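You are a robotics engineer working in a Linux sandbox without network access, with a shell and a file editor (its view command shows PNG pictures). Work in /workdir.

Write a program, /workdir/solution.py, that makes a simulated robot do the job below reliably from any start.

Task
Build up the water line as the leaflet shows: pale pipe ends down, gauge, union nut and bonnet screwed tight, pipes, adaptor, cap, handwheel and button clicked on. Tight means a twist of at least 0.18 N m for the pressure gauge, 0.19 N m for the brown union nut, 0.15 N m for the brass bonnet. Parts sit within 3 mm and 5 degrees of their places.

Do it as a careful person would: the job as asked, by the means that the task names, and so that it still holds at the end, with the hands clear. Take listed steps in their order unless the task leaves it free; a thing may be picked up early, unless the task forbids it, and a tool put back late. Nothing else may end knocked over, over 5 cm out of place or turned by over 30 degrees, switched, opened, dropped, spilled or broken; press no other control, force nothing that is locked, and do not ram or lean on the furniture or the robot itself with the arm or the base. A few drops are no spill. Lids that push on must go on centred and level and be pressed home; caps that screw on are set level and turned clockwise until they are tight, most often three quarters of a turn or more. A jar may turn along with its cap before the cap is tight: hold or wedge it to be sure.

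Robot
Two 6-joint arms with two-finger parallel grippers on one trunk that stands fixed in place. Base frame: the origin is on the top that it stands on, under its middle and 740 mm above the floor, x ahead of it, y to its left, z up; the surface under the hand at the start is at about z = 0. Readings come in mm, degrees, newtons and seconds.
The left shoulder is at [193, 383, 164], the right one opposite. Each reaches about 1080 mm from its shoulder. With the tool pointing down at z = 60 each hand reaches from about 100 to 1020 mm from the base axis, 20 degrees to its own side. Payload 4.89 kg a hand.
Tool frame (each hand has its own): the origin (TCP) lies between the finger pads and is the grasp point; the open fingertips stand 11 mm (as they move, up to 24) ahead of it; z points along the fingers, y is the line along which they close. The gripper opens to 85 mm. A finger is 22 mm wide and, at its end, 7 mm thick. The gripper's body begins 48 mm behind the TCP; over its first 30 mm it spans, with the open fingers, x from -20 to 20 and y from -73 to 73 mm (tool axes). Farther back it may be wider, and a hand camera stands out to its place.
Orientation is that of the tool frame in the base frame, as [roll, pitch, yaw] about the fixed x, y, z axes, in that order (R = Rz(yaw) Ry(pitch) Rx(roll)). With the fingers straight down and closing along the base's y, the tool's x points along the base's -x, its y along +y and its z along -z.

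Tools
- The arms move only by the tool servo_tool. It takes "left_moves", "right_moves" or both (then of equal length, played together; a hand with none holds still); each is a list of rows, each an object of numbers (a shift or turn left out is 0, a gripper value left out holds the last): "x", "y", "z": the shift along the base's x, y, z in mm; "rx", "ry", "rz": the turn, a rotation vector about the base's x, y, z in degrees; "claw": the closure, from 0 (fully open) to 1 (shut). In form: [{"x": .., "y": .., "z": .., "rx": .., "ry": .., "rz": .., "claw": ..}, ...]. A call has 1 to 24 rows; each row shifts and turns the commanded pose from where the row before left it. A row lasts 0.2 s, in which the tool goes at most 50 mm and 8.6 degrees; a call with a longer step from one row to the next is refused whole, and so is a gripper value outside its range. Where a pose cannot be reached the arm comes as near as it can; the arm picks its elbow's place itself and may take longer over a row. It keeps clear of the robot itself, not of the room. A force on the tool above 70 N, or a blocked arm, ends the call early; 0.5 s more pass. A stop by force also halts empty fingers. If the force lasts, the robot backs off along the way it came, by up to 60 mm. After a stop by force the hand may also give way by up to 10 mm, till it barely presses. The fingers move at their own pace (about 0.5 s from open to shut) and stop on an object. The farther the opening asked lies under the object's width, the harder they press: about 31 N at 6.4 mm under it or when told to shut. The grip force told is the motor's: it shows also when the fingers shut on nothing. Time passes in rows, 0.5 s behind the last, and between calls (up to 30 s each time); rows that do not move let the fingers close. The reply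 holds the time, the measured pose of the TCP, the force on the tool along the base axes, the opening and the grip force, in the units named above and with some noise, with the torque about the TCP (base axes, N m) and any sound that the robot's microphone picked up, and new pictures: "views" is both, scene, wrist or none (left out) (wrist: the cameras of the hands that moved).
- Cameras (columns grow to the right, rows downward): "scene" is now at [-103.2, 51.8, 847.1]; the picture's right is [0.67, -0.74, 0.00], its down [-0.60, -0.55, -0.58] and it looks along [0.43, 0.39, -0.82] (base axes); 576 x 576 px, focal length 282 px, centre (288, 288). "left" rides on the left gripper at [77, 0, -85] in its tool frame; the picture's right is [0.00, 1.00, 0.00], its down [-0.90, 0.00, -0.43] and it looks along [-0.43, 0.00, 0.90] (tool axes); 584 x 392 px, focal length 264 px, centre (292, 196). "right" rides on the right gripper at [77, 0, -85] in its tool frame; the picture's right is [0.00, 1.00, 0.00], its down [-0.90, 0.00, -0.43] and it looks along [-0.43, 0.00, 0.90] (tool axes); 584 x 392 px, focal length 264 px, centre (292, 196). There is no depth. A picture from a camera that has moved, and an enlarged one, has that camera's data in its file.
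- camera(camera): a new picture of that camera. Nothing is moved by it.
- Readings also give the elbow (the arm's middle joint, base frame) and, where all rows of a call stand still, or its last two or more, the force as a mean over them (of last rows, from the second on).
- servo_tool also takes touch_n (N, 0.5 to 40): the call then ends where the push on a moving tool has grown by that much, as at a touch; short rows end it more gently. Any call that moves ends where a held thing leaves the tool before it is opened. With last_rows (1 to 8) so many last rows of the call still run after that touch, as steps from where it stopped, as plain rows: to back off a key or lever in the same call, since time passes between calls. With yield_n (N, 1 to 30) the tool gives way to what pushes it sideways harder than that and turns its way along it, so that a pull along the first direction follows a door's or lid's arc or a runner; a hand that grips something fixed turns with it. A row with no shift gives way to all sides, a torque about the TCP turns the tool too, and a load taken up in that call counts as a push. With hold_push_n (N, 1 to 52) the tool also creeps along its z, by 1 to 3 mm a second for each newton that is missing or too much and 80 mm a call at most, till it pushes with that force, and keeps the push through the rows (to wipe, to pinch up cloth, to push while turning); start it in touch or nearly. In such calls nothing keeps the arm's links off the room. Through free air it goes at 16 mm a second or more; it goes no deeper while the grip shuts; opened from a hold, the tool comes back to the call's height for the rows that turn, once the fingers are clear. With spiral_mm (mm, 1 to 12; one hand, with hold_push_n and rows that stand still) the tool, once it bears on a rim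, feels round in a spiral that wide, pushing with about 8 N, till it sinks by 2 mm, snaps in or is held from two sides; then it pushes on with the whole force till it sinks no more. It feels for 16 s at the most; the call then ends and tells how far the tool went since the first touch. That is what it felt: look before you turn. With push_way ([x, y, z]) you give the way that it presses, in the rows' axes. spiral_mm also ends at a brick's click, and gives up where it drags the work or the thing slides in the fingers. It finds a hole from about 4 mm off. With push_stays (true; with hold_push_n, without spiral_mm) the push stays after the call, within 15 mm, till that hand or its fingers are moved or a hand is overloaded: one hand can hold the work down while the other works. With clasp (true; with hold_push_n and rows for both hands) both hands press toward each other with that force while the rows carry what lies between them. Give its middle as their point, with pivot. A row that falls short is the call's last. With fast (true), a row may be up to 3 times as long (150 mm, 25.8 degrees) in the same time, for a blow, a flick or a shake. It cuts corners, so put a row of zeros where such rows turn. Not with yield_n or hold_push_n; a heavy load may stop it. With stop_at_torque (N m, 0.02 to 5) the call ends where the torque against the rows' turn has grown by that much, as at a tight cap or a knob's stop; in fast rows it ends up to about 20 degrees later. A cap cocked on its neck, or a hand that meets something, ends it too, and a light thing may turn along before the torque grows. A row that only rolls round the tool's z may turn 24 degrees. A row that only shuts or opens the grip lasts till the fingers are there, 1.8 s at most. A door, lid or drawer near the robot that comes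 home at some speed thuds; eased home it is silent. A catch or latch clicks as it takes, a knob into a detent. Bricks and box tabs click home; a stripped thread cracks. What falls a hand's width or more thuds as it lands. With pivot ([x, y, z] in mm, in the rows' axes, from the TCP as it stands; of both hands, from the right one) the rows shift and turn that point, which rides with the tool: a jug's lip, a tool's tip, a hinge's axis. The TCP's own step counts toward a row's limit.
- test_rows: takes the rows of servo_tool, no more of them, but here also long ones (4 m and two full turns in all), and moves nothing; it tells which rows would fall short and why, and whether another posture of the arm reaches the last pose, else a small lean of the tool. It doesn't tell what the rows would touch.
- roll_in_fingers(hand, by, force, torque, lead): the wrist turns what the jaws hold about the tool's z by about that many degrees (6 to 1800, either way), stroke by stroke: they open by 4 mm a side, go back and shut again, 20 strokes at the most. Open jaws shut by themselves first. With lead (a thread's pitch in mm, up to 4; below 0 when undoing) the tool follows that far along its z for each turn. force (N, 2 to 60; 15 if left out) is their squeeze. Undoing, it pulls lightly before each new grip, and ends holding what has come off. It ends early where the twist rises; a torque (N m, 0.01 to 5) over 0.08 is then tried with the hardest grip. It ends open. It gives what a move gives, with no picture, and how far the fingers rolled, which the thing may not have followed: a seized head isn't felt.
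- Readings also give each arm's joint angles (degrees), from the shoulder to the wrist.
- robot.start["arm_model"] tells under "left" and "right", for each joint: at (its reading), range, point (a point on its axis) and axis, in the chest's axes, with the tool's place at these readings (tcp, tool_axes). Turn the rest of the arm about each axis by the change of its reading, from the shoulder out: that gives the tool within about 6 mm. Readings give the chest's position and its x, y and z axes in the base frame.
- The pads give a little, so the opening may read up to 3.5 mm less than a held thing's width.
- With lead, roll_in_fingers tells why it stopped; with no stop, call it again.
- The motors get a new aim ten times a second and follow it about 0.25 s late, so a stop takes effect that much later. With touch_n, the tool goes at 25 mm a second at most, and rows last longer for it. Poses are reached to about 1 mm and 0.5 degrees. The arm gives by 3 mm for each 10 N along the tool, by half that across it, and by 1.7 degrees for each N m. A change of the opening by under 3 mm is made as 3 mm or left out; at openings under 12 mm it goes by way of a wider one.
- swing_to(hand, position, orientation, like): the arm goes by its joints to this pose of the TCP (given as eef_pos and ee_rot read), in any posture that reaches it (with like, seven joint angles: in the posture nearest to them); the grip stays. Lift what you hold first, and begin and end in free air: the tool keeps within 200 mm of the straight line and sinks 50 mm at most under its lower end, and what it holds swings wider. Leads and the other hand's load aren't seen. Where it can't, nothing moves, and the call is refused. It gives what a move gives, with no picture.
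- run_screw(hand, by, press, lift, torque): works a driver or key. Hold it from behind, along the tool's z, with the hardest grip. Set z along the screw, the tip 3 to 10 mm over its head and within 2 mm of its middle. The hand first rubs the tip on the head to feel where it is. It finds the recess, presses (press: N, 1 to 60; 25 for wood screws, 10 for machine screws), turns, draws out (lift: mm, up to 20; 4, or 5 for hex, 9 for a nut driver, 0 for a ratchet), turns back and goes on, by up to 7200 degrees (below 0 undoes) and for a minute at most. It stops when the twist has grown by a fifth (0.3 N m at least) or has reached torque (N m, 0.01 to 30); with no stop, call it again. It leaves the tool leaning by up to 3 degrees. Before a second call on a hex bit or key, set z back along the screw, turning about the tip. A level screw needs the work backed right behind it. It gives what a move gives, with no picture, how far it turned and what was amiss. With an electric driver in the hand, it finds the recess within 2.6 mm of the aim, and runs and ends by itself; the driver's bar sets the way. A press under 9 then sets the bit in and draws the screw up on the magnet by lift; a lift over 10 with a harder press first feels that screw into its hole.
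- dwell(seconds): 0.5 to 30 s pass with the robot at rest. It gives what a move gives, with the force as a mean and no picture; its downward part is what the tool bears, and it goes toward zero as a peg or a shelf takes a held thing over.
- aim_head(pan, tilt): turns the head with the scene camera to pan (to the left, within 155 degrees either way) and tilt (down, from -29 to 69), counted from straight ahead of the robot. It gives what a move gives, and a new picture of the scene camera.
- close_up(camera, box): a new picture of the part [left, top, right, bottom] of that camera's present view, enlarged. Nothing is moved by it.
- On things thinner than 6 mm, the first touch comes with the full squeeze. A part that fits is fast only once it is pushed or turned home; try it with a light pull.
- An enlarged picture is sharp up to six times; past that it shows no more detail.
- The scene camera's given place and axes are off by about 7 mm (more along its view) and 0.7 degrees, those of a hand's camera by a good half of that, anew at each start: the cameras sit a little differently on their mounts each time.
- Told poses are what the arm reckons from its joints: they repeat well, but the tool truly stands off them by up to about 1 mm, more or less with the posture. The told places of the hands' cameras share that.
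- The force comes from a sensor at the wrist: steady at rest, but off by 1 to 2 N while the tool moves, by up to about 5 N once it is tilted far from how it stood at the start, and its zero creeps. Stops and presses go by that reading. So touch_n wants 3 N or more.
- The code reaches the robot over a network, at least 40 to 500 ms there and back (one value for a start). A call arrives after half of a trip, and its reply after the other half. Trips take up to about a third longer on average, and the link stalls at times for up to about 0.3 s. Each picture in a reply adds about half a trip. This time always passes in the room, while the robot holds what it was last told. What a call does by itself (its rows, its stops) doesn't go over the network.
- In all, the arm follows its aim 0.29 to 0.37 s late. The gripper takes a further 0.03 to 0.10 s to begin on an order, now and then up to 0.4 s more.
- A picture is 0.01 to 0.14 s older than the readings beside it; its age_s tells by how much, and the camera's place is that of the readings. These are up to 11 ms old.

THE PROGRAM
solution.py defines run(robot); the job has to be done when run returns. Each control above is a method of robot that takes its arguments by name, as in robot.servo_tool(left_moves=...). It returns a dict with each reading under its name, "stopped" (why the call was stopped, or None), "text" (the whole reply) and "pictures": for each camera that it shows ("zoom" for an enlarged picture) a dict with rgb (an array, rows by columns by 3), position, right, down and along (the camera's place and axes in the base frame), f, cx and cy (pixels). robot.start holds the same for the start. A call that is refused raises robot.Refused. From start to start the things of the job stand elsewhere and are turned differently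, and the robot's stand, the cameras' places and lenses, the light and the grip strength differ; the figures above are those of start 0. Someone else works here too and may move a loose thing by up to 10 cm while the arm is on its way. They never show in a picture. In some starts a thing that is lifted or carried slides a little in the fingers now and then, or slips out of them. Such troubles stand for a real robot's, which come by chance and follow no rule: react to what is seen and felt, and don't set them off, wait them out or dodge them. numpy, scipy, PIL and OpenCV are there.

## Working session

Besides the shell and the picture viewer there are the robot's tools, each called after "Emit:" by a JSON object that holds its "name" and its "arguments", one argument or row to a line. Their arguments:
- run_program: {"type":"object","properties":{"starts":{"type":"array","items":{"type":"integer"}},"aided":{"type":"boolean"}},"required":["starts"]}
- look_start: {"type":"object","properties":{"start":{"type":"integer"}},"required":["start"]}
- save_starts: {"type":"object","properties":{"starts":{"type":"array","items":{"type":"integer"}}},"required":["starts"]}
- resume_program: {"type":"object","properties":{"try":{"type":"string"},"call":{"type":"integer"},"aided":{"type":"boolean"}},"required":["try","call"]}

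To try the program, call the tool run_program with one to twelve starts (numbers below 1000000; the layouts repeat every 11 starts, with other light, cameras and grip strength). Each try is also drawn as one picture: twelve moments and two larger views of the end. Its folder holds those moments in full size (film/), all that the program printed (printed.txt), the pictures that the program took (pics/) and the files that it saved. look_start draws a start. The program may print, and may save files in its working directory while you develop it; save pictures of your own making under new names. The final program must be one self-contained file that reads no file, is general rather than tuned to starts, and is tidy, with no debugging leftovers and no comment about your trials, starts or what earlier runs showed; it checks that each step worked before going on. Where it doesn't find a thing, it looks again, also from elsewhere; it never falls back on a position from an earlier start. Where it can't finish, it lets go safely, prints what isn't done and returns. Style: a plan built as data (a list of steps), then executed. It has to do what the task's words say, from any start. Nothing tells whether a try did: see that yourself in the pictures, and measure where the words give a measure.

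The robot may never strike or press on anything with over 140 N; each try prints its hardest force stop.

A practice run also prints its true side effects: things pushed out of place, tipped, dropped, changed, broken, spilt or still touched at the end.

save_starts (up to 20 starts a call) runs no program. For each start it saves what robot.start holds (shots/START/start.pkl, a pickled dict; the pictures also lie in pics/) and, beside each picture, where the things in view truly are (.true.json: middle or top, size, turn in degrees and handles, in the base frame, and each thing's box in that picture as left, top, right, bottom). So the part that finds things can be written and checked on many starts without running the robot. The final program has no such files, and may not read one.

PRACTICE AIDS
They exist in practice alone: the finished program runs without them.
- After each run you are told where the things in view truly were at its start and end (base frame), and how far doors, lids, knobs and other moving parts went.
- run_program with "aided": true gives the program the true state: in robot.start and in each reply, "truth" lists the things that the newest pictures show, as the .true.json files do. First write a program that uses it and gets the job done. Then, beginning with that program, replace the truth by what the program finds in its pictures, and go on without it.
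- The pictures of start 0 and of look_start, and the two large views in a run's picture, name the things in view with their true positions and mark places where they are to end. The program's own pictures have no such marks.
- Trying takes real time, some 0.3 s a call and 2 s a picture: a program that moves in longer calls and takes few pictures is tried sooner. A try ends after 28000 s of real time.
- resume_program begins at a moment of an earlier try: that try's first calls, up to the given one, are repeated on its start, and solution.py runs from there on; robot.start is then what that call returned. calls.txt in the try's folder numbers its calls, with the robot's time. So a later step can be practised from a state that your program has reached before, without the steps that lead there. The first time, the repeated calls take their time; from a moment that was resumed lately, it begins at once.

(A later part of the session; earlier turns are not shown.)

Emit:
{"name": "run_program", "arguments": {
  "starts": [1009,1010,1011,1012]
}}

```text
start 1009: the program ran to its end; ended at 1705 s after 744 calls; force stops 0; side effects: none; picture: runs/042_start1009/film.png
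truly, at the start (base frame, mm): orange strainer washer middle [318.0, -55.0, 8.0], turned 165.0 degrees; black union gasket middle [183.0, -313.0, 6.0], turned 104.0 degrees; brown union tail middle [407.0, -225.0, 18.0], turned 91.0 degrees; brass jumper middle [258.0, -461.0, 15.0], turned -77.0 degrees; chrome cover dome middle [420.0, -322.0, 12.0], turned 55.0 degrees; long brown pipe middle [268.0, 14.0, 13.0], turned 91.0 degrees; blue adaptor middle [101.0, -105.0, 17.0], turned 165.0 degrees; brass bonnet middle [218.0, -528.0, 13.0], turned 53.0 degrees; brown union nut middle [261.0, -370.0, 12.0], turned 11.0 degrees; pressure gauge middle [233.0, -148.0, 23.0], turned 66.0 degrees; short brown pipe middle [562.0, 5.0, 13.0], turned -91.0 degrees; red handwheel middle [354.0, -514.0, 11.0], turned -67.0 degrees; white test cap middle [445.0, -147.0, 13.0], turned 54.0 degrees; blue index button middle [422.0, -534.0, 7.0], turned -99.0 degrees; orange socket tester middle [300.0, 125.0, 35.0], turned -90.0 degrees; green cross spacer middle [260.0, -805.0, 13.0], turned -90.0 degrees
truly, at the end (base frame, mm): orange strainer washer middle [339.0, -180.0, 158.0], turned 145.0 degrees; brown union tail middle [340.0, -275.0, 87.0], turned 90.0 degrees; chrome cover dome middle [339.0, -370.0, 76.0], turned 40.0 degrees; long brown pipe middle [340.0, -180.0, 95.0], turned -59.0 degrees; blue adaptor middle [340.0, -180.0, 141.0], turned -51.0 degrees; brass bonnet middle [340.0, -370.0, 90.0], turned -38.0 degrees; brown union nut middle [340.0, -275.0, 72.0], turned 21.0 degrees; pressure gauge middle [339.0, -180.0, 177.0], turned 32.0 degrees; short brown pipe middle [340.0, -275.0, 112.0], turned 45.0 degrees; red handwheel middle [340.0, -370.0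, 115.0], turned -37.0 degrees; white test cap middle [340.0, -275.0, 133.0], turned 24.0 degrees; blue index button middle [340.0, -370.0, 129.0], turned -85.0 degrees; green cross spacer middle [260.0, -745.0, 13.0], turned -78.0 degrees; green cross spacer middle [260.0, -805.0, 13.0], turned -90.0 degrees; red cement tile middle [355.0, -790.0, 8.0], turned 177.0 degrees; green cross spacer middle [260.0, -685.0, 13.0], turned -66.0 degrees
The brass jumper sits within 0.9 mm and 0.3 degrees.
The black union gasket sits within 0.7 mm and 0.2 degrees.
The long brown pipe has clicked on.
The long brown pipe sits within 0.4 mm and 0.3 degrees.
The brass bonnet is tight, at 0.26 N m.
The brass bonnet sits within 1.2 mm and 0.5 degrees.
The brown union tail sits within 1.1 mm and 0.3 degrees.
The blue adaptor has clicked on.
The blue adaptor sits within 0.6 mm and 0.5 degrees.
The chrome cover dome sits within 0.7 mm and 0.3 degrees.
The brown union nut is tight, at 0.30 N m.
The brown union nut sits within 0.4 mm and 0.3 degrees.
The orange strainer washer sits within 1.1 mm and 0.8 degrees.
The pressure gauge is tight, at 0.28 N m.
The pressure gauge sits within 0.5 mm and 0.7 degrees.
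The red handwheel has clicked on.
The red handwheel sits within 0.5 mm and 0.2 degrees.
The short brown pipe has clicked on.
The short brown pipe sits within 1.0 mm and 1.4 degrees.
The blue index button has clicked on.
The blue index button sits within 0.5 mm and 0.4 degrees.
The white test cap has clicked on.
The white test cap sits within 0.8 mm and 0.3 degrees.
The water line is built.

start 1010: the program ran to its end; ended at 2055 s after 1050 calls; force stops 0; side effects: none; picture: runs/042_start1010/film.png
truly, at the start (base frame, mm): orange strainer washer middle [315.0, 683.0, 8.0], turned 167.0 degrees; black union gasket middle [369.0, 626.0, 6.0], turned 176.0 degrees; brown union tail middle [161.0, 707.0, 18.0], turned -108.0 degrees; brass jumper middle [396.0, 385.0, 15.0], turned -40.0 degrees; chrome cover dome middle [436.0, 309.0, 12.0], turned -98.0 degrees; long brown pipe middle [102.0, 611.0, 13.0], turned -127.0 degrees; blue adaptor middle [423.0, 456.0, 17.0], turned 61.0 degrees; brass bonnet middle [276.0, 314.0, 14.0], turned -170.0 degrees; brown union nut middle [263.0, 501.0, 12.0], turned 28.0 degrees; pressure gauge middle [468.0, 585.0, 23.0], turned -36.0 degrees; short brown pipe middle [405.0, 745.0, 13.0], turned 19.0 degrees; red handwheel middle [433.0, 117.0, 11.0], turned 110.0 degrees; white test cap middle [225.0, 386.0, 13.0], turned 125.0 degrees; blue index button middle [133.0, 240.0, 7.0], turned -47.0 degrees; blue dimmer module middle [230.0, 890.0, 21.0], turned -85.0 degrees; orange socket tester middle [300.0, 825.0, 35.0], turned -90.0 degrees
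truly, at the end (base frame, mm): orange strainer washer middle [339.0, 519.0, 158.0], turned 129.0 degrees; black union gasket middle [340.0, 425.0, 69.0], turned 146.0 degrees; brown union tail middle [341.0, 425.0, 87.0], turned -167.0 degrees; chrome cover dome middle [339.0, 330.0, 76.0], turned -98.0 degrees; long brown pipe middle [340.0, 520.0, 95.0], turned 73.0 degrees; blue adaptor middle [340.0, 520.0, 140.0], turned 70.0 degrees; brown union nut middle [340.0, 425.0, 72.0], turned -19.0 degrees; pressure gauge middle [340.0, 520.0, 176.0], turned -57.0 degrees; short brown pipe middle [341.0, 425.0, 112.0], turned 118.0 degrees; red handwheel middle [340.0, 330.0, 115.0], turned 140.0 degrees; white test cap middle [341.0, 425.0, 133.0], turned -25.0 degrees; blue index button middle [340.0, 330.0, 129.0], turned -18.0 degrees; orange socket tester middle [300.0, 825.0, 35.0], turned -90.0 degrees; white dimmer knob middle [230.0, 820.0, 8.0], turned -90.0 degrees; blue dimmer module middle [230.0, 890.0, 21.0], turned -85.0 degrees; white cover plate middle [385.0, 935.0, 6.0], turned -95.0 degrees
The brass jumper sits within 0.5 mm and 0.3 degrees.
The black union gasket sits within 0.8 mm and 0.1 degrees.
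The long brown pipe has clicked on.
The long brown pipe sits within 0.2 mm and 0.2 degrees.
Looking again: the move stopped in row 3 (left hand): the held thing left the tool.
The brass bonnet is tight, at 0.24 N m.
The brass bonnet sits within 0.6 mm and 0.9 degrees.
The brown union tail sits within 0.5 mm and 0.2 degrees.
Looking again: the move stopped in row 18 (left hand): the held thing left the tool.
Looking again: the move stopped in row 7 (left hand): the held thing left the tool.
The blue adaptor has clicked on.
The blue adaptor sits within 0.2 mm and 0.6 degrees.
The chrome cover dome sits within 0.8 mm and 0.3 degrees.
Looking again: the fingers missed the brown union nut.
The brown union nut is tight, at 0.31 N m.
The brown union nut sits within 0.2 mm and 0.2 degrees.
The orange strainer washer sits within 1.0 mm and 0.8 degrees.
The pressure gauge is tight, at 0.36 N m.
The pressure gauge sits within 0.4 mm and 0.6 degrees.
The red handwheel has clicked on.
The red handwheel sits within 0.3 mm and 0.2 degrees.
The short brown pipe has clicked on.
The short brown pipe sits within 0.3 mm and 0.8 degrees.
The blue index button has clicked on.
The blue index button sits within 0.7 mm and 0.2 degrees.
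The white test cap has clicked on.
The white test cap sits within 0.4 mm and 0.0 degrees.
The water line is built.

start 1011: the program ran to its end; ended at 1797 s after 982 calls; force stops 1, the hardest at 70 N; side effects: none; picture: runs/042_start1011/film.png
truly, at the start (base frame, mm): orange strainer washer middle [179.0, -48.0, 8.0], turned 36.0 degrees; black union gasket middle [211.0, -167.0, 6.0], turned -14.0 degrees; brown union tail middle [164.0, -484.0, 18.0], turned -16.0 degrees; brass jumper middle [393.0, -402.0, 15.0], turned -42.0 degrees; chrome cover dome middle [392.0, -338.0, 12.0], turned -54.0 degrees; long brown pipe middle [280.0, -8.0, 13.0], turned -62.0 degrees; blue adaptor middle [125.0, -197.0, 17.0], turned 155.0 degrees; brown union nut middle [404.0, -197.0, 12.0], turned -179.0 degrees; pressure gauge middle [74.0, -291.0, 23.0], turned -72.0 degrees; short brown pipe middle [422.0, -267.0, 13.0], turned 4.0 degrees; red handwheel middle [206.0, -324.0, 11.0], turned -149.0 degrees; white test cap middle [331.0, -157.0, 13.0], turned -142.0 degrees; blue index button middle [275.0, -669.0, 7.0], turned 75.0 degrees; blue cement tile middle [305.0, -755.0, 8.0], turned 94.0 degrees; red cement tile middle [305.0, -840.0, 8.0], turned 177.0 degrees; red cement tile middle [390.0, -755.0, 8.0], turned -85.0 degrees
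truly, at the end (base frame, mm): orange strainer washer middle [179.0, -48.0, 8.0], turned 36.0 degrees; black union gasket middle [207.0, -160.0, 6.0], turned 11.0 degrees; brown union tail middle [164.0, -484.0, 18.0], turned -16.0 degrees; brass jumper middle [290.0, -421.0, 69.0], turned -43.0 degrees; chrome cover dome middle [392.0, -338.0, 12.0], turned -54.0 degrees; long brown pipe middle [280.0, -8.0, 13.0], turned -62.0 degrees; blue adaptor middle [125.0, -197.0, 17.0], turned 155.0 degrees; brass bonnet middle [122.0, -576.0, 13.0], turned -22.0 degrees; brown union nut middle [404.0, -197.0, 12.0], turned -179.0 degrees; pressure gauge middle [74.0, -291.0, 23.0], turned -72.0 degrees; short brown pipe middle [422.0, -267.0, 13.0], turned 4.0 degrees; red handwheel middle [206.0, -324.0, 11.0], turned -149.0 degrees; white test cap middle [331.0, -157.0, 13.0], turned -142.0 degrees; blue index button middle [275.0, -669.0, 7.0], turned 75.0 degrees; blue cement tile middle [305.0, -755.0, 8.0], turned 94.0 degrees; green cross spacer middle [210.0, -735.0, 13.0], turned -66.0 degrees
The brass jumper sits within 1.2 mm and 1.8 degrees.
Looking again: the move stopped in row 1 (right hand): the force on the tool passed its limit at 70 N (the readings are from after the stop).
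Looking again: the fingers missed the black union gasket.
Looking again: the fingers missed the black union gasket.
Looking again: the fingers missed the black union gasket.
Looking again: the fingers missed the black union gasket.
Looking again: the fingers missed the black union gasket.
Looking again: the black union gasket can't be looked at.
Stopped: the black union gasket is not where it was.
Not done: black union gasket, long brown pipe, brass bonnet, brown union tail, blue adaptor, chrome cover dome, brown union nut, orange strainer washer, pressure gauge, red handwheel, short brown pipe, blue index button, white test cap.

start 1012: the program ran to its end; ended at 2038 s after 967 calls; force stops 0; side effects: none; picture: runs/042_start1012/film.png
truly, at the start (base frame, mm): orange strainer washer middle [411.0, 508.0, 8.0], turned 0.0 degrees; black union gasket middle [147.0, 696.0, 6.0], turned 123.0 degrees; brown union tail middle [179.0, 589.0, 18.0], turned -28.0 degrees; brass jumper middle [232.0, 317.0, 15.0], turned 106.0 degrees; chrome cover dome middle [61.0, 264.0, 12.0], turned 90.0 degrees; long brown pipe middle [256.0, 608.0, 13.0], turned -121.0 degrees; blue adaptor middle [367.0, 322.0, 17.0], turned -54.0 degrees; brass bonnet middle [367.0, 94.0, 13.0], turned -74.0 degrees; brown union nut middle [222.0, 141.0, 12.0], turned -81.0 degrees; pressure gauge middle [344.0, 712.0, 23.0], turned -81.0 degrees; red handwheel middle [361.0, 197.0, 11.0], turned -62.0 degrees; white test cap middle [525.0, 608.0, 13.0], turned 73.0 degrees; blue index button middle [290.0, 118.0, 7.0], turned -40.0 degrees; white cover plate middle [335.0, 885.0, 6.0], turned -95.0 degrees; orange socket tester middle [250.0, 775.0, 35.0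], turned -90.0 degrees; red cement tile middle [390.0, -55.0, 8.0], turned -85.0 degrees
truly, at the end (base frame, mm): orange strainer washer middle [290.0, 470.0, 158.0], turned -131.0 degrees; brown union tail middle [289.0, 375.0, 87.0], turned -104.0 degrees; chrome cover dome middle [290.0, 280.0, 76.0], turned 151.0 degrees; long brown pipe middle [290.0, 470.0, 95.0], turned 104.0 degrees; blue adaptor middle [290.0, 470.0, 140.0], turned 127.0 degrees; brown union nut middle [290.0, 375.0, 72.0], turned -13.0 degrees; pressure gauge middle [290.0, 470.0, 176.0], turned -114.0 degrees; short brown pipe middle [289.0, 375.0, 112.0], turned 57.0 degrees; red handwheel middle [290.0, 280.0, 115.0], turned -51.0 degrees; white test cap middle [289.0, 375.0, 133.0], turned 82.0 degrees; blue index button middle [290.0, 280.0, 129.0], turned -9.0 degrees; orange socket tester middle [250.0, 775.0, 35.0], turned -90.0 degrees; white dimmer knob middle [180.0, 770.0, 8.0], turned -90.0 degrees; blue dimmer module middle [180.0, 840.0, 21.0], turned -85.0 degrees; white cover plate middle [335.0, 885.0, 6.0], turned -95.0 degrees; white switch module middle [180.0, 920.0, 15.0], turned -96.0 degrees
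The brass jumper sits within 1.7 mm and 0.4 degrees.
The black union gasket sits within 0.9 mm and 0.4 degrees.
The long brown pipe has clicked on.
The long brown pipe sits within 0.6 mm and 0.2 degrees.
The brass bonnet is tight, at 0.28 N m.
The brass bonnet sits within 1.2 mm and 0.6 degrees.
The brown union tail sits within 0.7 mm and 0.2 degrees.
The blue adaptor has clicked on.
The blue adaptor sits within 0.5 mm and 0.2 degrees.
The chrome cover dome sits within 1.1 mm and 0.3 degrees.
The brown union nut is tight, at 0.33 N m.
The brown union nut sits within 0.6 mm and 0.3 degrees.
Looking again: the move stopped in row 10 (left hand): the held thing left the tool.
Looking again: the move stopped in row 1 (left hand): the held thing left the tool.
Looking again: the move stopped in row 3 (left hand): the held thing left the tool.
The orange strainer washer sits within 0.8 mm and 0.7 degrees.
The pressure gauge is tight, at 0.31 N m.
The pressure gauge sits within 1.0 mm and 0.3 degrees.
The red handwheel has clicked on.
The red handwheel sits within 0.4 mm and 0.1 degrees.
The short brown pipe has clicked on.
The short brown pipe sits within 0.9 mm and 0.6 degrees.
The blue index button has clicked on.
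The blue index button sits within 0.5 mm and 0.0 degrees.
Looking again: the white test cap is not where it was.
The white test cap has clicked on.
The white test cap sits within 0.2 mm and 0.2 degrees.
The water line is built.
```

```bash
cd /workdir; ls runs/042_start1011; ls runs/042_start1011/pics | wc -l; wc -l runs/042_start1011/calls.txt; head -c 1500 runs/042_start1011/calls.txt; wc -l src/*.py; ls dev
```

```text
calls.txt
film
film.png
pics
printed.txt
solution.py
1290
982 runs/042_start1011/calls.txt
1 1.2 s servo_tool
2 2.7 s servo_tool
3 4.0 s servo_tool
4 5.4 s servo_tool
5 7.0 s servo_tool
6 12.8 s servo_tool
7 14.0 s servo_tool
8 17.3 s servo_tool
9 17.5 s close_up
10 17.7 s close_up
11 18.0 s close_up
12 18.2 s close_up
13 22.5 s servo_tool
14 25.8 s servo_tool
15 26.0 s close_up
16 26.2 s close_up
17 26.5 s close_up
18 26.7 s close_up
19 29.1 s servo_tool
20 32.5 s servo_tool
21 32.6 s close_up
22 32.8 s close_up
23 33.1 s close_up
24 33.3 s close_up
25 38.4 s servo_tool
26 38.5 s close_up
27 38.8 s close_up
28 39.0 s close_up
29 39.3 s close_up
30 42.6 s servo_tool
31 42.8 s close_up
32 43.0 s close_up
33 43.2 s close_up
34 43.5 s close_up
35 49.6 s servo_tool
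36 53.7 s servo_tool
37 53.8 s close_up
38 54.1 s close_up
39 54.3 s close_up
40 54.6 s close_up
41 58.1 s servo_tool
42 58.2 s close_up
43 58.5 s close_up
44 58.7 s close_up
45 58.9 s close_up
46 63.1 s servo_tool
47 63.3 s close_up
48 63.5 s close_up
49 63.7 s close_up
50 64.0 s close_up
51 70.2 s servo_tool
52 72.7 s servo_tool
53 72.8 s close_up
54 73.1 s close_up
55 73.3 s close_up
56 73.6 s close_up
57 79.9 s servo_tool
58 81.2 s servo_tool
59 81.3 s close_up
60 81.5 s close_up
61 81.8 s close_up
62 82.0 s close_up
63 85.4 s servo_tool
64 85.5 s close_up
65 85.8 s close_up
66 86.0 s close_up
67 86.2 s close_up
68 91.7 s servo_tool
69 91.8 s close_up
70 92.0 s close_up
71 92.3 s close_up
72 92.5 s close_up
73 101.5 s servo_tool
74 107.2 s servo_tool
75 110.0 s servo_tool
76 110.2 s close_up
77 110.4 s c# NOTES (working memory)
   143 src/10_head.py
   184 src/20_shape.py
   113 src/30_data.py
   153 src/40_arm.py
   228 src/50_view.py
   207 src/60_plan.py
   132 src/62_chart.py
    88 src/65_grip.py
   148 src/70_hand.py
   312 src/75_scout.py
   237 src/80_carry.py
   295 src/85_fit.py
    47 src/90_plan.py
  2287 total
build.sh
cal0.py
col.npy
d0.py
d1.py
d2.py
draw.py
drop.py
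dry.py
e1.py
e2.py
e3.py
e4.py
ed.py
f1.py
f2.py
f3.py
f4.py
f5.py
fake.py
fitself.py
fitself2.py
g1.py
g10.py
g2.py
g3.py
g4.py
g5.py
g6.py
g7.py
g8.py
g9.py
grid.py
gt.pkl
hm.py
kin0.py
lay.pkl
lay.py
lf.py
lib.py
m0.py
m1.py
m2.py
m3.py
m4.py
m5.py
m6.py
m7.py
m8.py
miss.py
mont.py
mount5.npy
q.py
refine.py
s1.py
s2.py
s3.py
sh.py
shapes.py
show.py
st.py
sum.sh
sup.py
t1.py
t2.py
t3.py
t4.py
t5.py
v0.py
v1.py
v10.py
v11.py
v2.py
v3.py
v4.py
v5.py
v6.py
v7.py
v8.py
v9.py
x0.py
x1.py
```

View /workdir/runs/042_start1011/film.png

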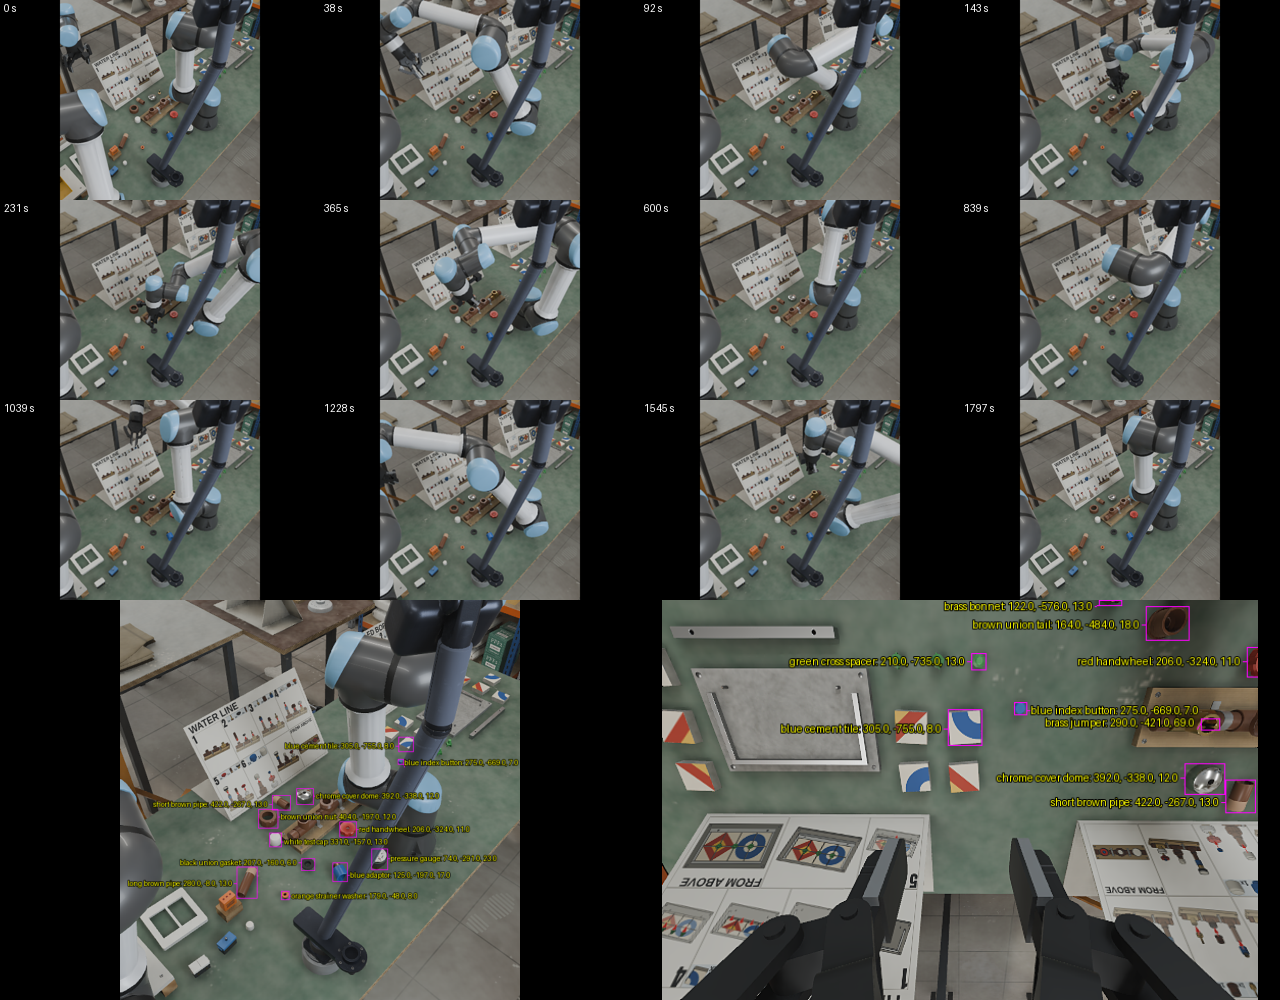

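```bash
cd /workdir; cat src/10_head.py src/30_data.py src/70_hand.py
```

```text
"""Builds up the water line of the leaflet with the arm that stands nearest to its manifold.

Every part is a solid of revolution. Its outline serves to find it in the hand camera's pictures, to measure
its pose (on the bench, in the fingers and on the line), to choose grips and to keep the arm clear of it.
Lengths are in mm and angles in degrees. A pose is a 4 x 4 matrix; a part's origin is the middle of the end
that goes down, and its z runs along its axis.
"""
import heapq
from contextlib import contextmanager, suppress
from dataclasses import dataclass
from functools import cache, cached_property
from itertools import islice, product

import cv2
import numpy as np
from scipy import ndimage
from scipy.optimize import least_squares
from scipy.spatial.distance import cdist
from scipy.spatial.transform import Rotation

UP = np.array([0.0, 0.0, 1.0])


class Trouble(Exception):
    """An attempt went wrong; the step looks again and starts over."""


class Shortfall(Trouble):
    """The arm can't be taken all the way."""


SETBACKS = (Trouble, ValueError)      # a fit with too little to go on ends in the second


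def again(attempts, action):
    """Calls an action with the number of the attempt till it gets through; the last trouble is passed on."""
    for attempt in range(attempts - 1):
        try:
            return action(attempt)
        except SETBACKS as trouble:
            print(f"Looking again: {trouble}.")
    return action(attempts - 1)


# ---------------------------------------------------------------- poses

def pose(shift=(0, 0, 0), turn=(0, 0, 0)):
    """The pose with this position and this rotation vector."""
    result = np.eye(4)
    result[:3, :3] = Rotation.from_rotvec(turn, degrees=True).as_matrix()
    result[:3, 3] = shift
    return result


def spin(angle):
    return pose(turn=(0, 0, angle))


def pitch(angle):
    return pose(turn=(0, angle, 0))


def along(length):
    return pose((0, 0, length))


def about(centre, angle):
    """The turn about the upright line through a point."""
    return pose(centre) @ spin(angle) @ pose(-centre)


def sites(rows):
    """The upright poses for rows of x, y, z and heading."""
    rows = np.asarray(rows, float)
    frames = np.tile(np.eye(4), (len(rows), 1, 1))
    frames[:, :3, :3] = Rotation.from_rotvec(rows[:, 3:] * UP, degrees=True).as_matrix()
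    frames[:, :3, 3] = rows[:, :3]
    return frames


def invert(frame):
    return np.linalg.inv(frame)


def apply(frame, points):
    return np.asarray(points, float) @ frame[:3, :3].T + frame[:3, 3]


def apply_all(frames, points):
    """The points in each of many poses."""
    return points @ frames[:, :3, :3].swapaxes(1, 2) + frames[:, None, :3, 3]


def placed(frame, edges):
    """Points and directions in a pose."""
    return apply(frame, edges[0]), edges[1] @ frame[:3, :3].T


def difference(start, end):
    """Shift and rotation vector, in base axes, that lead from one pose to another."""
    turn = Rotation.from_matrix(end[:3, :3] @ start[:3, :3].T).as_rotvec(degrees=True)
    return np.r_[end[:3, 3] - start[:3, 3], turn]


def lean(frame):
    """Angle between a pose's z and the vertical."""
    return float(np.degrees(np.arccos(np.clip(frame[2, 2], -1, 1))))


def spun_like(frame, other):
    """A pose, turned about its own z to lie as near as it can to another."""
    between = frame[:3, :3].T @ other[:3, :3]
    return frame @ spin(np.degrees(np.arctan2(between[1, 0] - between[0, 1], between[0, 0] + between[1, 1])))


def slant(tool):
    """Angle between the fingers and straight down."""
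    return 180 - lean(tool)


def norm(vectors):
    return np.linalg.norm(vectors, axis=-1)


def unit(vectors):
    return vectors / np.maximum(norm(vectors), 1e-9)[..., None]


def dot(a, b):
    return np.sum(a * b, axis=-1)


def lattice(*axes):
    """All combinations of the given coordinates, one a row."""
    return np.stack(np.meshgrid(*axes, indexing="ij"), -1).reshape(-1, len(axes)).astype(float)


def segment_distance(points, start, end):
    way = end - start
    share = np.clip(dot(points - start, way) / dot(way, way), 0, 1)
    return norm(points - start - share[..., None] * way)


# ---------------------------------------------------------------- the kit

@dataclass(frozen=True, eq=False)
class Part:
    name: str
    shape: Shape
    bands: tuple          # where fingers may hold it: (lowest height, highest height, width); the first is for fitting
    tips: float           # the fingertips' height on the part when it is held from above for fitting
    squeeze: float = 85   # how far under its width the jaws are told to shut
    soft: bool = False    # whether the grip squashes it

    @cached_property
    def skin(self):
        return self.shape.skin(1.4)


def pipe(name, length, tips):
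    outline = Shape((11, 0, "pale"), (12.5, 0.5, "pale"), (12.5, 20, "brown"), (12.5, length - 0.2, "brown"),
                    (11, length, "brown"))
    return Part(name, outline, ((2, length - 1, 25),), tips)


LONG_PIPE = pipe("long brown pipe", 85, tips=62)
SHORT_PIPE = pipe("short brown pipe", 52, tips=30)
ADAPTOR = Part("blue adaptor", Shape(
    (12.8, 0, "blue"), (17, 0, "blue"), (16.9, 30, "blue"), (10.2, 30, "brass"), (10, 42.6, "brass"),
    (6, 42.6, "brass"), (6, 18, "blue"), (12.8, 18, "blue"), rough=[2]), ((0, 30, 34),), tips=10)
STRAINER = Part("orange strainer washer", Shape(
    (0, 0, "steel"), (5, 0, "steel"), (5.3, 12.3, "orange"), (9.3, 12.3, "orange"), (9.4, 16, "orange"),
    (3.9, 16, "orange"), (3.9, 12, "black"), (0, 12, "black")), ((12, 16, 18.5), (0, 12, 10.3)), tips=11, squeeze=3)
GAUGE = Part("pressure gauge", Shape(
    (10, 0, "brass"), (15.4, 0, "brass"), (15.4, 17, "brass"), (6.7, 17, "brass"), (6.7, 24, "black"),
    (24, 24, "black"), (26, 26, "black"), (26.3, 41, "steel"), (26.5, 46, "steel"), (24.5, 46.4, "white"),
    (0, 46.4, "white"), (0, 14, "brass"), (10, 14, "brass"), rough=[0, 1, 2, 3, 4, 12]), ((26, 46, 52.5),), tips=27)
GASKET = Part("black union gasket", Shape(
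    (9, 0, "black"), (12, 0, "black"), (12, 7.2, "black"), (18, 7.2, "black"), (18, 11.2, "black"),
    (8.9, 11, "black")), ((7, 11, 36), (0, 7, 24)), tips=6, squeeze=12, soft=True)
TAIL = Part("brown union tail", Shape(
    (6, 0, "brown"), (8.2, 0, "brown"), (8.5, 5.5, "brown"), (18.5, 5.5, "brown"), (18.5, 9.8, "brown"),
    (16, 10.1, "brown"), (16, 35, "brown"), (12.75, 35, "brown"), (12.75, 17, "brown"), (6, 17, "brown")),
    ((11, 35, 31.5), (5, 10, 37)), tips=16)
NUT = Part("brown union nut", Shape(
    (20.7, 0, "brown"), (26.5, 0, "brown"), (26.6, 20.8, "brown"), (25, 23, "brown"), (16.6, 23, "brown"),
    (16.7, 18.7, "brown"), (20.7, 18.7, "brown"), rough=[1, 2]), ((0, 21, 53),), tips=5)
CAP = Part("white test cap", Shape(
    (12.8, 0, "white"), (16.3, 0, "white"), (16.3, 20.5, "white"), (14.1, 24.2, "white"), (0, 24.2, "white"),
    (0, 19.5, "white"), (12.8, 19.5, "white")), ((0, 22, 32.5),), tips=7)
JUMPER = Part("brass jumper", Shape(
    (0, 0, "red"), (8.6, 0, "red"), (8.7, 3, "brass"), (9, 4.8, "brass"), (3, 5.2, "brass"), (3, 28.8, "brass"),
    (0, 29, "brass")), ((6, 29, 6), (0, 5, 18)), tips=20)
BONNET = Part("brass bonnet", Shape(
    (4.2, 0, "brass"), (9.7, 0, "brass"), (10, 8, "brass"), (14.1, 8, "brass"), (14.1, 22, "brass"),
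    (4.2, 22, "brass"), (4.3, 56.5, "brass"), (0, 56.5, "brass"), (0, 20, "brass"), (4.2, 20, "brass"),
    rough=[3, 4]), ((8, 22, 31), (24, 57, 9)), tips=11)
DOME = Part("chrome cover dome", Shape(
    (24, 0, "steel"), (26.1, 0, "steel"), (25.3, 10, "steel"), (24, 18, "steel"), (17, 22.4, "steel"),
    (5.1, 23, "steel"), (5.1, 20, "steel"), (17, 19.5, "steel"), (22, 17, "steel")), ((0, 11, 52),), tips=2.5)
HANDWHEEL = Part("red handwheel", Shape(
    (4.7, 0, "red"), (9.8, 0, "red"), (9.8, 10.3, "red"), (23.6, 10, "red"), (23.5, 20, "red"), (22, 22.2, "red"),
    (5.4, 21.6, "red"), (5.4, 16, "red"), (0, 16, "red"), (0, 13, "red"), (4.7, 13, "red"), rough=[3, 4]),
    ((10, 21, 46),), tips=7)
BUTTON = Part("blue index button", Shape(
    (0, 0, "blue"), (4.7, 0, "blue"), (4.7, 4.7, "blue"), (8.4, 4.7, "blue"), (8.5, 11.8, "blue"), (7, 13.4, "blue"),
    (0, 13.4, "blue")), ((5, 12, 17),), tips=6)

PARTS = (LONG_PIPE, SHORT_PIPE, ADAPTOR, STRAINER, GAUGE, GASKET, TAIL, NUT, CAP, JUMPER, BONNET, DOME,
         HANDWHEEL, BUTTON)


@dataclass(frozen=True, eq=False)
class Port:
    """An upright opening of the manifold, whose origin is on the bench under its middle and whose y runs along it."""
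    offset: float
    outer: float
    inner: float
    finished: float       # how tall it is with all its parts on

    RIM = 70.2
    middle, reach = np.array([0, 0, RIM]), 20

    @property
    def frame(self):
        return pose((0, self.offset, 0))

    @cached_property
    def shape(self):
        return Shape((self.inner, 0, "brown"), (self.outer, 0, "brown"), (self.outer, self.RIM, "brown"),
                     (self.inner, self.RIM, "brown"))

    def edges(self, eye):
        points, directions = self.shape.edges(eye)
        rim = points[:, 2] == self.RIM
        return points[rim], directions[rim]


VALVE, UNION, TEE = PORTS = Port(-95, 14.6, 10.65, 136), Port(0, 19.1, 12.25, 145), Port(95, 16.3, 12.8, 200)


class Rims:
    """The rims of all three ports, as one model."""
    middle, reach = Port.middle, 115

    @staticmethod
    def edges(eye):
        rims = [placed(port.frame, port.edges(eye - port.frame[:3, 3])) for port in PORTS]
        return [np.concatenate(series) for series in zip(*rims)]


BOARD = (40, 140, 20)      # half width, half length and height of the manifold's board
RUN = (17, 136, 56)        # the same of the pipe run on it
EASEL_SLOPE = 1.4          # of the stands on which the leaflets lean back


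# ---------------------------------------------------------------- the hand

def stitch(upper, lower):
    """One picture of two, with their exposures evened out along the seam."""
    gain = np.median((upper[-1] + 1.0) / (lower[0] + 1.0)) ** 0.5
    return np.vstack([upper / gain, lower * gain]).astype(np.float32)


class Hand:
    """Moves one hand and takes its pictures."""

    def __init__(self, robot, side):
        self.robot, self.side = robot, side
        self.arm = Arm(side, robot.start)
        self.reading = robot.start
        self.aim = self.pose        # the commanded pose, which the hand stands off while it presses
        self.mount = np.eye(4)      # how the camera truly sits, from where it is told to
        self.snaps = 0              # in how many moves a snap was heard
        self.tone = None            # the bench's hue in this camera
        self.first = self._view(robot.start["pictures"][side])

    def read(self, name):
        return np.array(self.reading[f"{self.side}_{name}"], float)

    @property
    def pose(self):
        turn = Rotation.from_euler("xyz", self.read("ee_rot"), degrees=True)
        return pose(self.read("eef_pos"), turn.as_rotvec(degrees=True))

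    @property
    def joints(self):
        return np.delete(self.read("joint angles"), 2)

    @property
    def opening(self):
        return float(self.read("width"))

    def twist(self, centre):
        """The torque on the hand about the upright line through a point, in N m."""
        return float(self.read("moment")[2] + np.cross(self.pose[:3, 3] - centre, self.read("ft_force"))[2] / 1000)

    def servo(self, rows, **options):
        """Sends rows (shift and turn) and tells whether the call was stopped early."""
        moves = [row if isinstance(row, dict) else dict(zip(("x", "y", "z", "rx", "ry", "rz"), map(float, row)))
                 for row in rows]
        self.reading = self._call("servo_tool", **{f"{self.side}_moves": moves}, **options)
        self.snaps += any(line.startswith("heard") and "snap" in line for line in self.reading["text"].splitlines())
        stopped, short = self.reading["stopped"] or "", "out of reach" in self.reading["text"]
        if stopped or short or "hold_push_n" in options:
            self.aim = self.pose
        else:
            for row in rows:
                if not isinstance(row, dict):
                    self.aim = pose(self.aim[:3, 3] + row[:3], row[3:]) @ pose(-self.aim[:3, 3]) @ self.aim
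        if stopped and "asked" not in stopped and "spiral_mm" not in options:
            raise Trouble("the move " + stopped.split(";")[0])
        if short:
            self.arm.halts = np.r_[self.arm.halts, [self.joints]]
            raise Shortfall("the arm fell short of its way")
        return bool(stopped)

    def follow(self, frames, step=45.0, rest=0, **options):
        """Goes through these poses, at most 'step' a row, and rests for some rows; tells whether it was stopped."""
        rows, last = [], self.aim
        for frame in frames:
            change = difference(last, frame)
            count = int(max(norm(change[:3]) / step, norm(change[3:]) / 8.4)) + 1
            rows += [change / count] * count
            last = frame
        rows += [np.zeros(6)] * rest
        return any(self.servo(rows[first:first + 24], **options) for first in range(0, len(rows), 24))

    def travel(self, way, step=45.0):
        """Follows a planned way, with as few rows as keep to it."""
        frames, kept, last = self.arm.tool(way), [], self.aim
        for frame, following in zip(frames, frames[1:]):
            change = difference(last, following)
            if norm(change[:3]) > step or norm(change[3:]) > 8.3:
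                kept.append(frame)
                last = frame
        self.follow(kept + [frames[-1]], step, rest=2)
        miss = difference(self.pose, frames[-1])
        self.aim = self.pose
        if norm(miss[:3]) > 6 or norm(miss[3:]) > 3:
            raise Shortfall("the arm fell short of its way")

    def settle(self, frame, step=45.0):
        """Goes to a pose in free air; the next move starts from where the hand truly came to rest."""
        self.follow([frame], step, rest=1)
        self.aim = self.pose
        if norm(difference(self.aim, frame)[:3]) > 4:
            raise Shortfall("the arm fell short of its pose")

    def grip(self, opening):
        self.servo([{"claw": float(np.clip(1 - opening / 85, 0, 1))}])

    def holds(self, width):
        """Whether the fingers press on something about so wide."""
        return self.read("grasp_force") > 2 and 0.55 * width < self.opening < width + 5

    def press(self, depth, force):
        """Goes straight down, slowly, till it presses with a force; tells whether it came to that."""
        return self.follow([along(-depth) @ self.aim], 1.0, rest=1, touch_n=force)

    def lens(self, tool):
        """The camera with the tool in this pose."""
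        first = self.first
        return Lens(tool @ invert(first.tool) @ first.told @ self.mount, first.focal, first.centre, first.size,
                    tool, self.opening)

    def facing(self, eye, target, heading):
        """The tool's pose that turns the camera from a place toward a target, with the fingers to this heading."""
        ahead = unit(np.subtract(target, eye))
        right = unit(np.cross(spin(heading)[:3, 0], ahead))
        camera = pose(eye)
        camera[:3, :3] = np.column_stack([right, np.cross(ahead, right), ahead])
        return camera @ invert(self.lens(np.eye(4)).frame)

    def panorama(self):
        """The whole view at twice the sharpness, from four enlarged quarters."""
        width, height = self.first.size // 2
        tiles = [[self._zoom([x, y, x + width, y + height]) for x in (0, width)] for y in (0, height)]
        rows = [stitch(*(tile["rgb"].swapaxes(0, 1) for tile in row)).swapaxes(0, 1) for row in tiles]
        return self._view({**tiles[0][0], "rgb": np.uint8(np.minimum(stitch(*rows) + 0.5, 255))})

    def look(self, target=None, radius=None):
        """A picture: the whole view, or enlarged to hold a ball about a target."""
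        if target is None:
            return self._view(self._call("camera", camera=self.side)["pictures"][self.side])
        whole = self.lens(self.pose)
        ray = unit(target - whole.eye) @ whole.frame[:3, 2]
        half = np.clip(radius * whole.scale(target) / ray / whole.size[1], 1 / 12, 1 / 2) * whole.size
        centre = np.clip(whole.project(target), half, whole.size - half)
        return self._view(self._zoom(np.r_[centre - half, centre + half]))

    def _call(self, control, **arguments):
        try:
            return getattr(self.robot, control)(**arguments)
        except self.robot.Refused as refusal:
            raise Trouble(str(refusal)) from refusal

    def _zoom(self, box):
        return self._call("close_up", camera=self.side, box=np.rint(box).astype(int).tolist())["pictures"]["zoom"]

    def _view(self, picture):
        return View(picture, self.mount, self.pose, self.opening)
```

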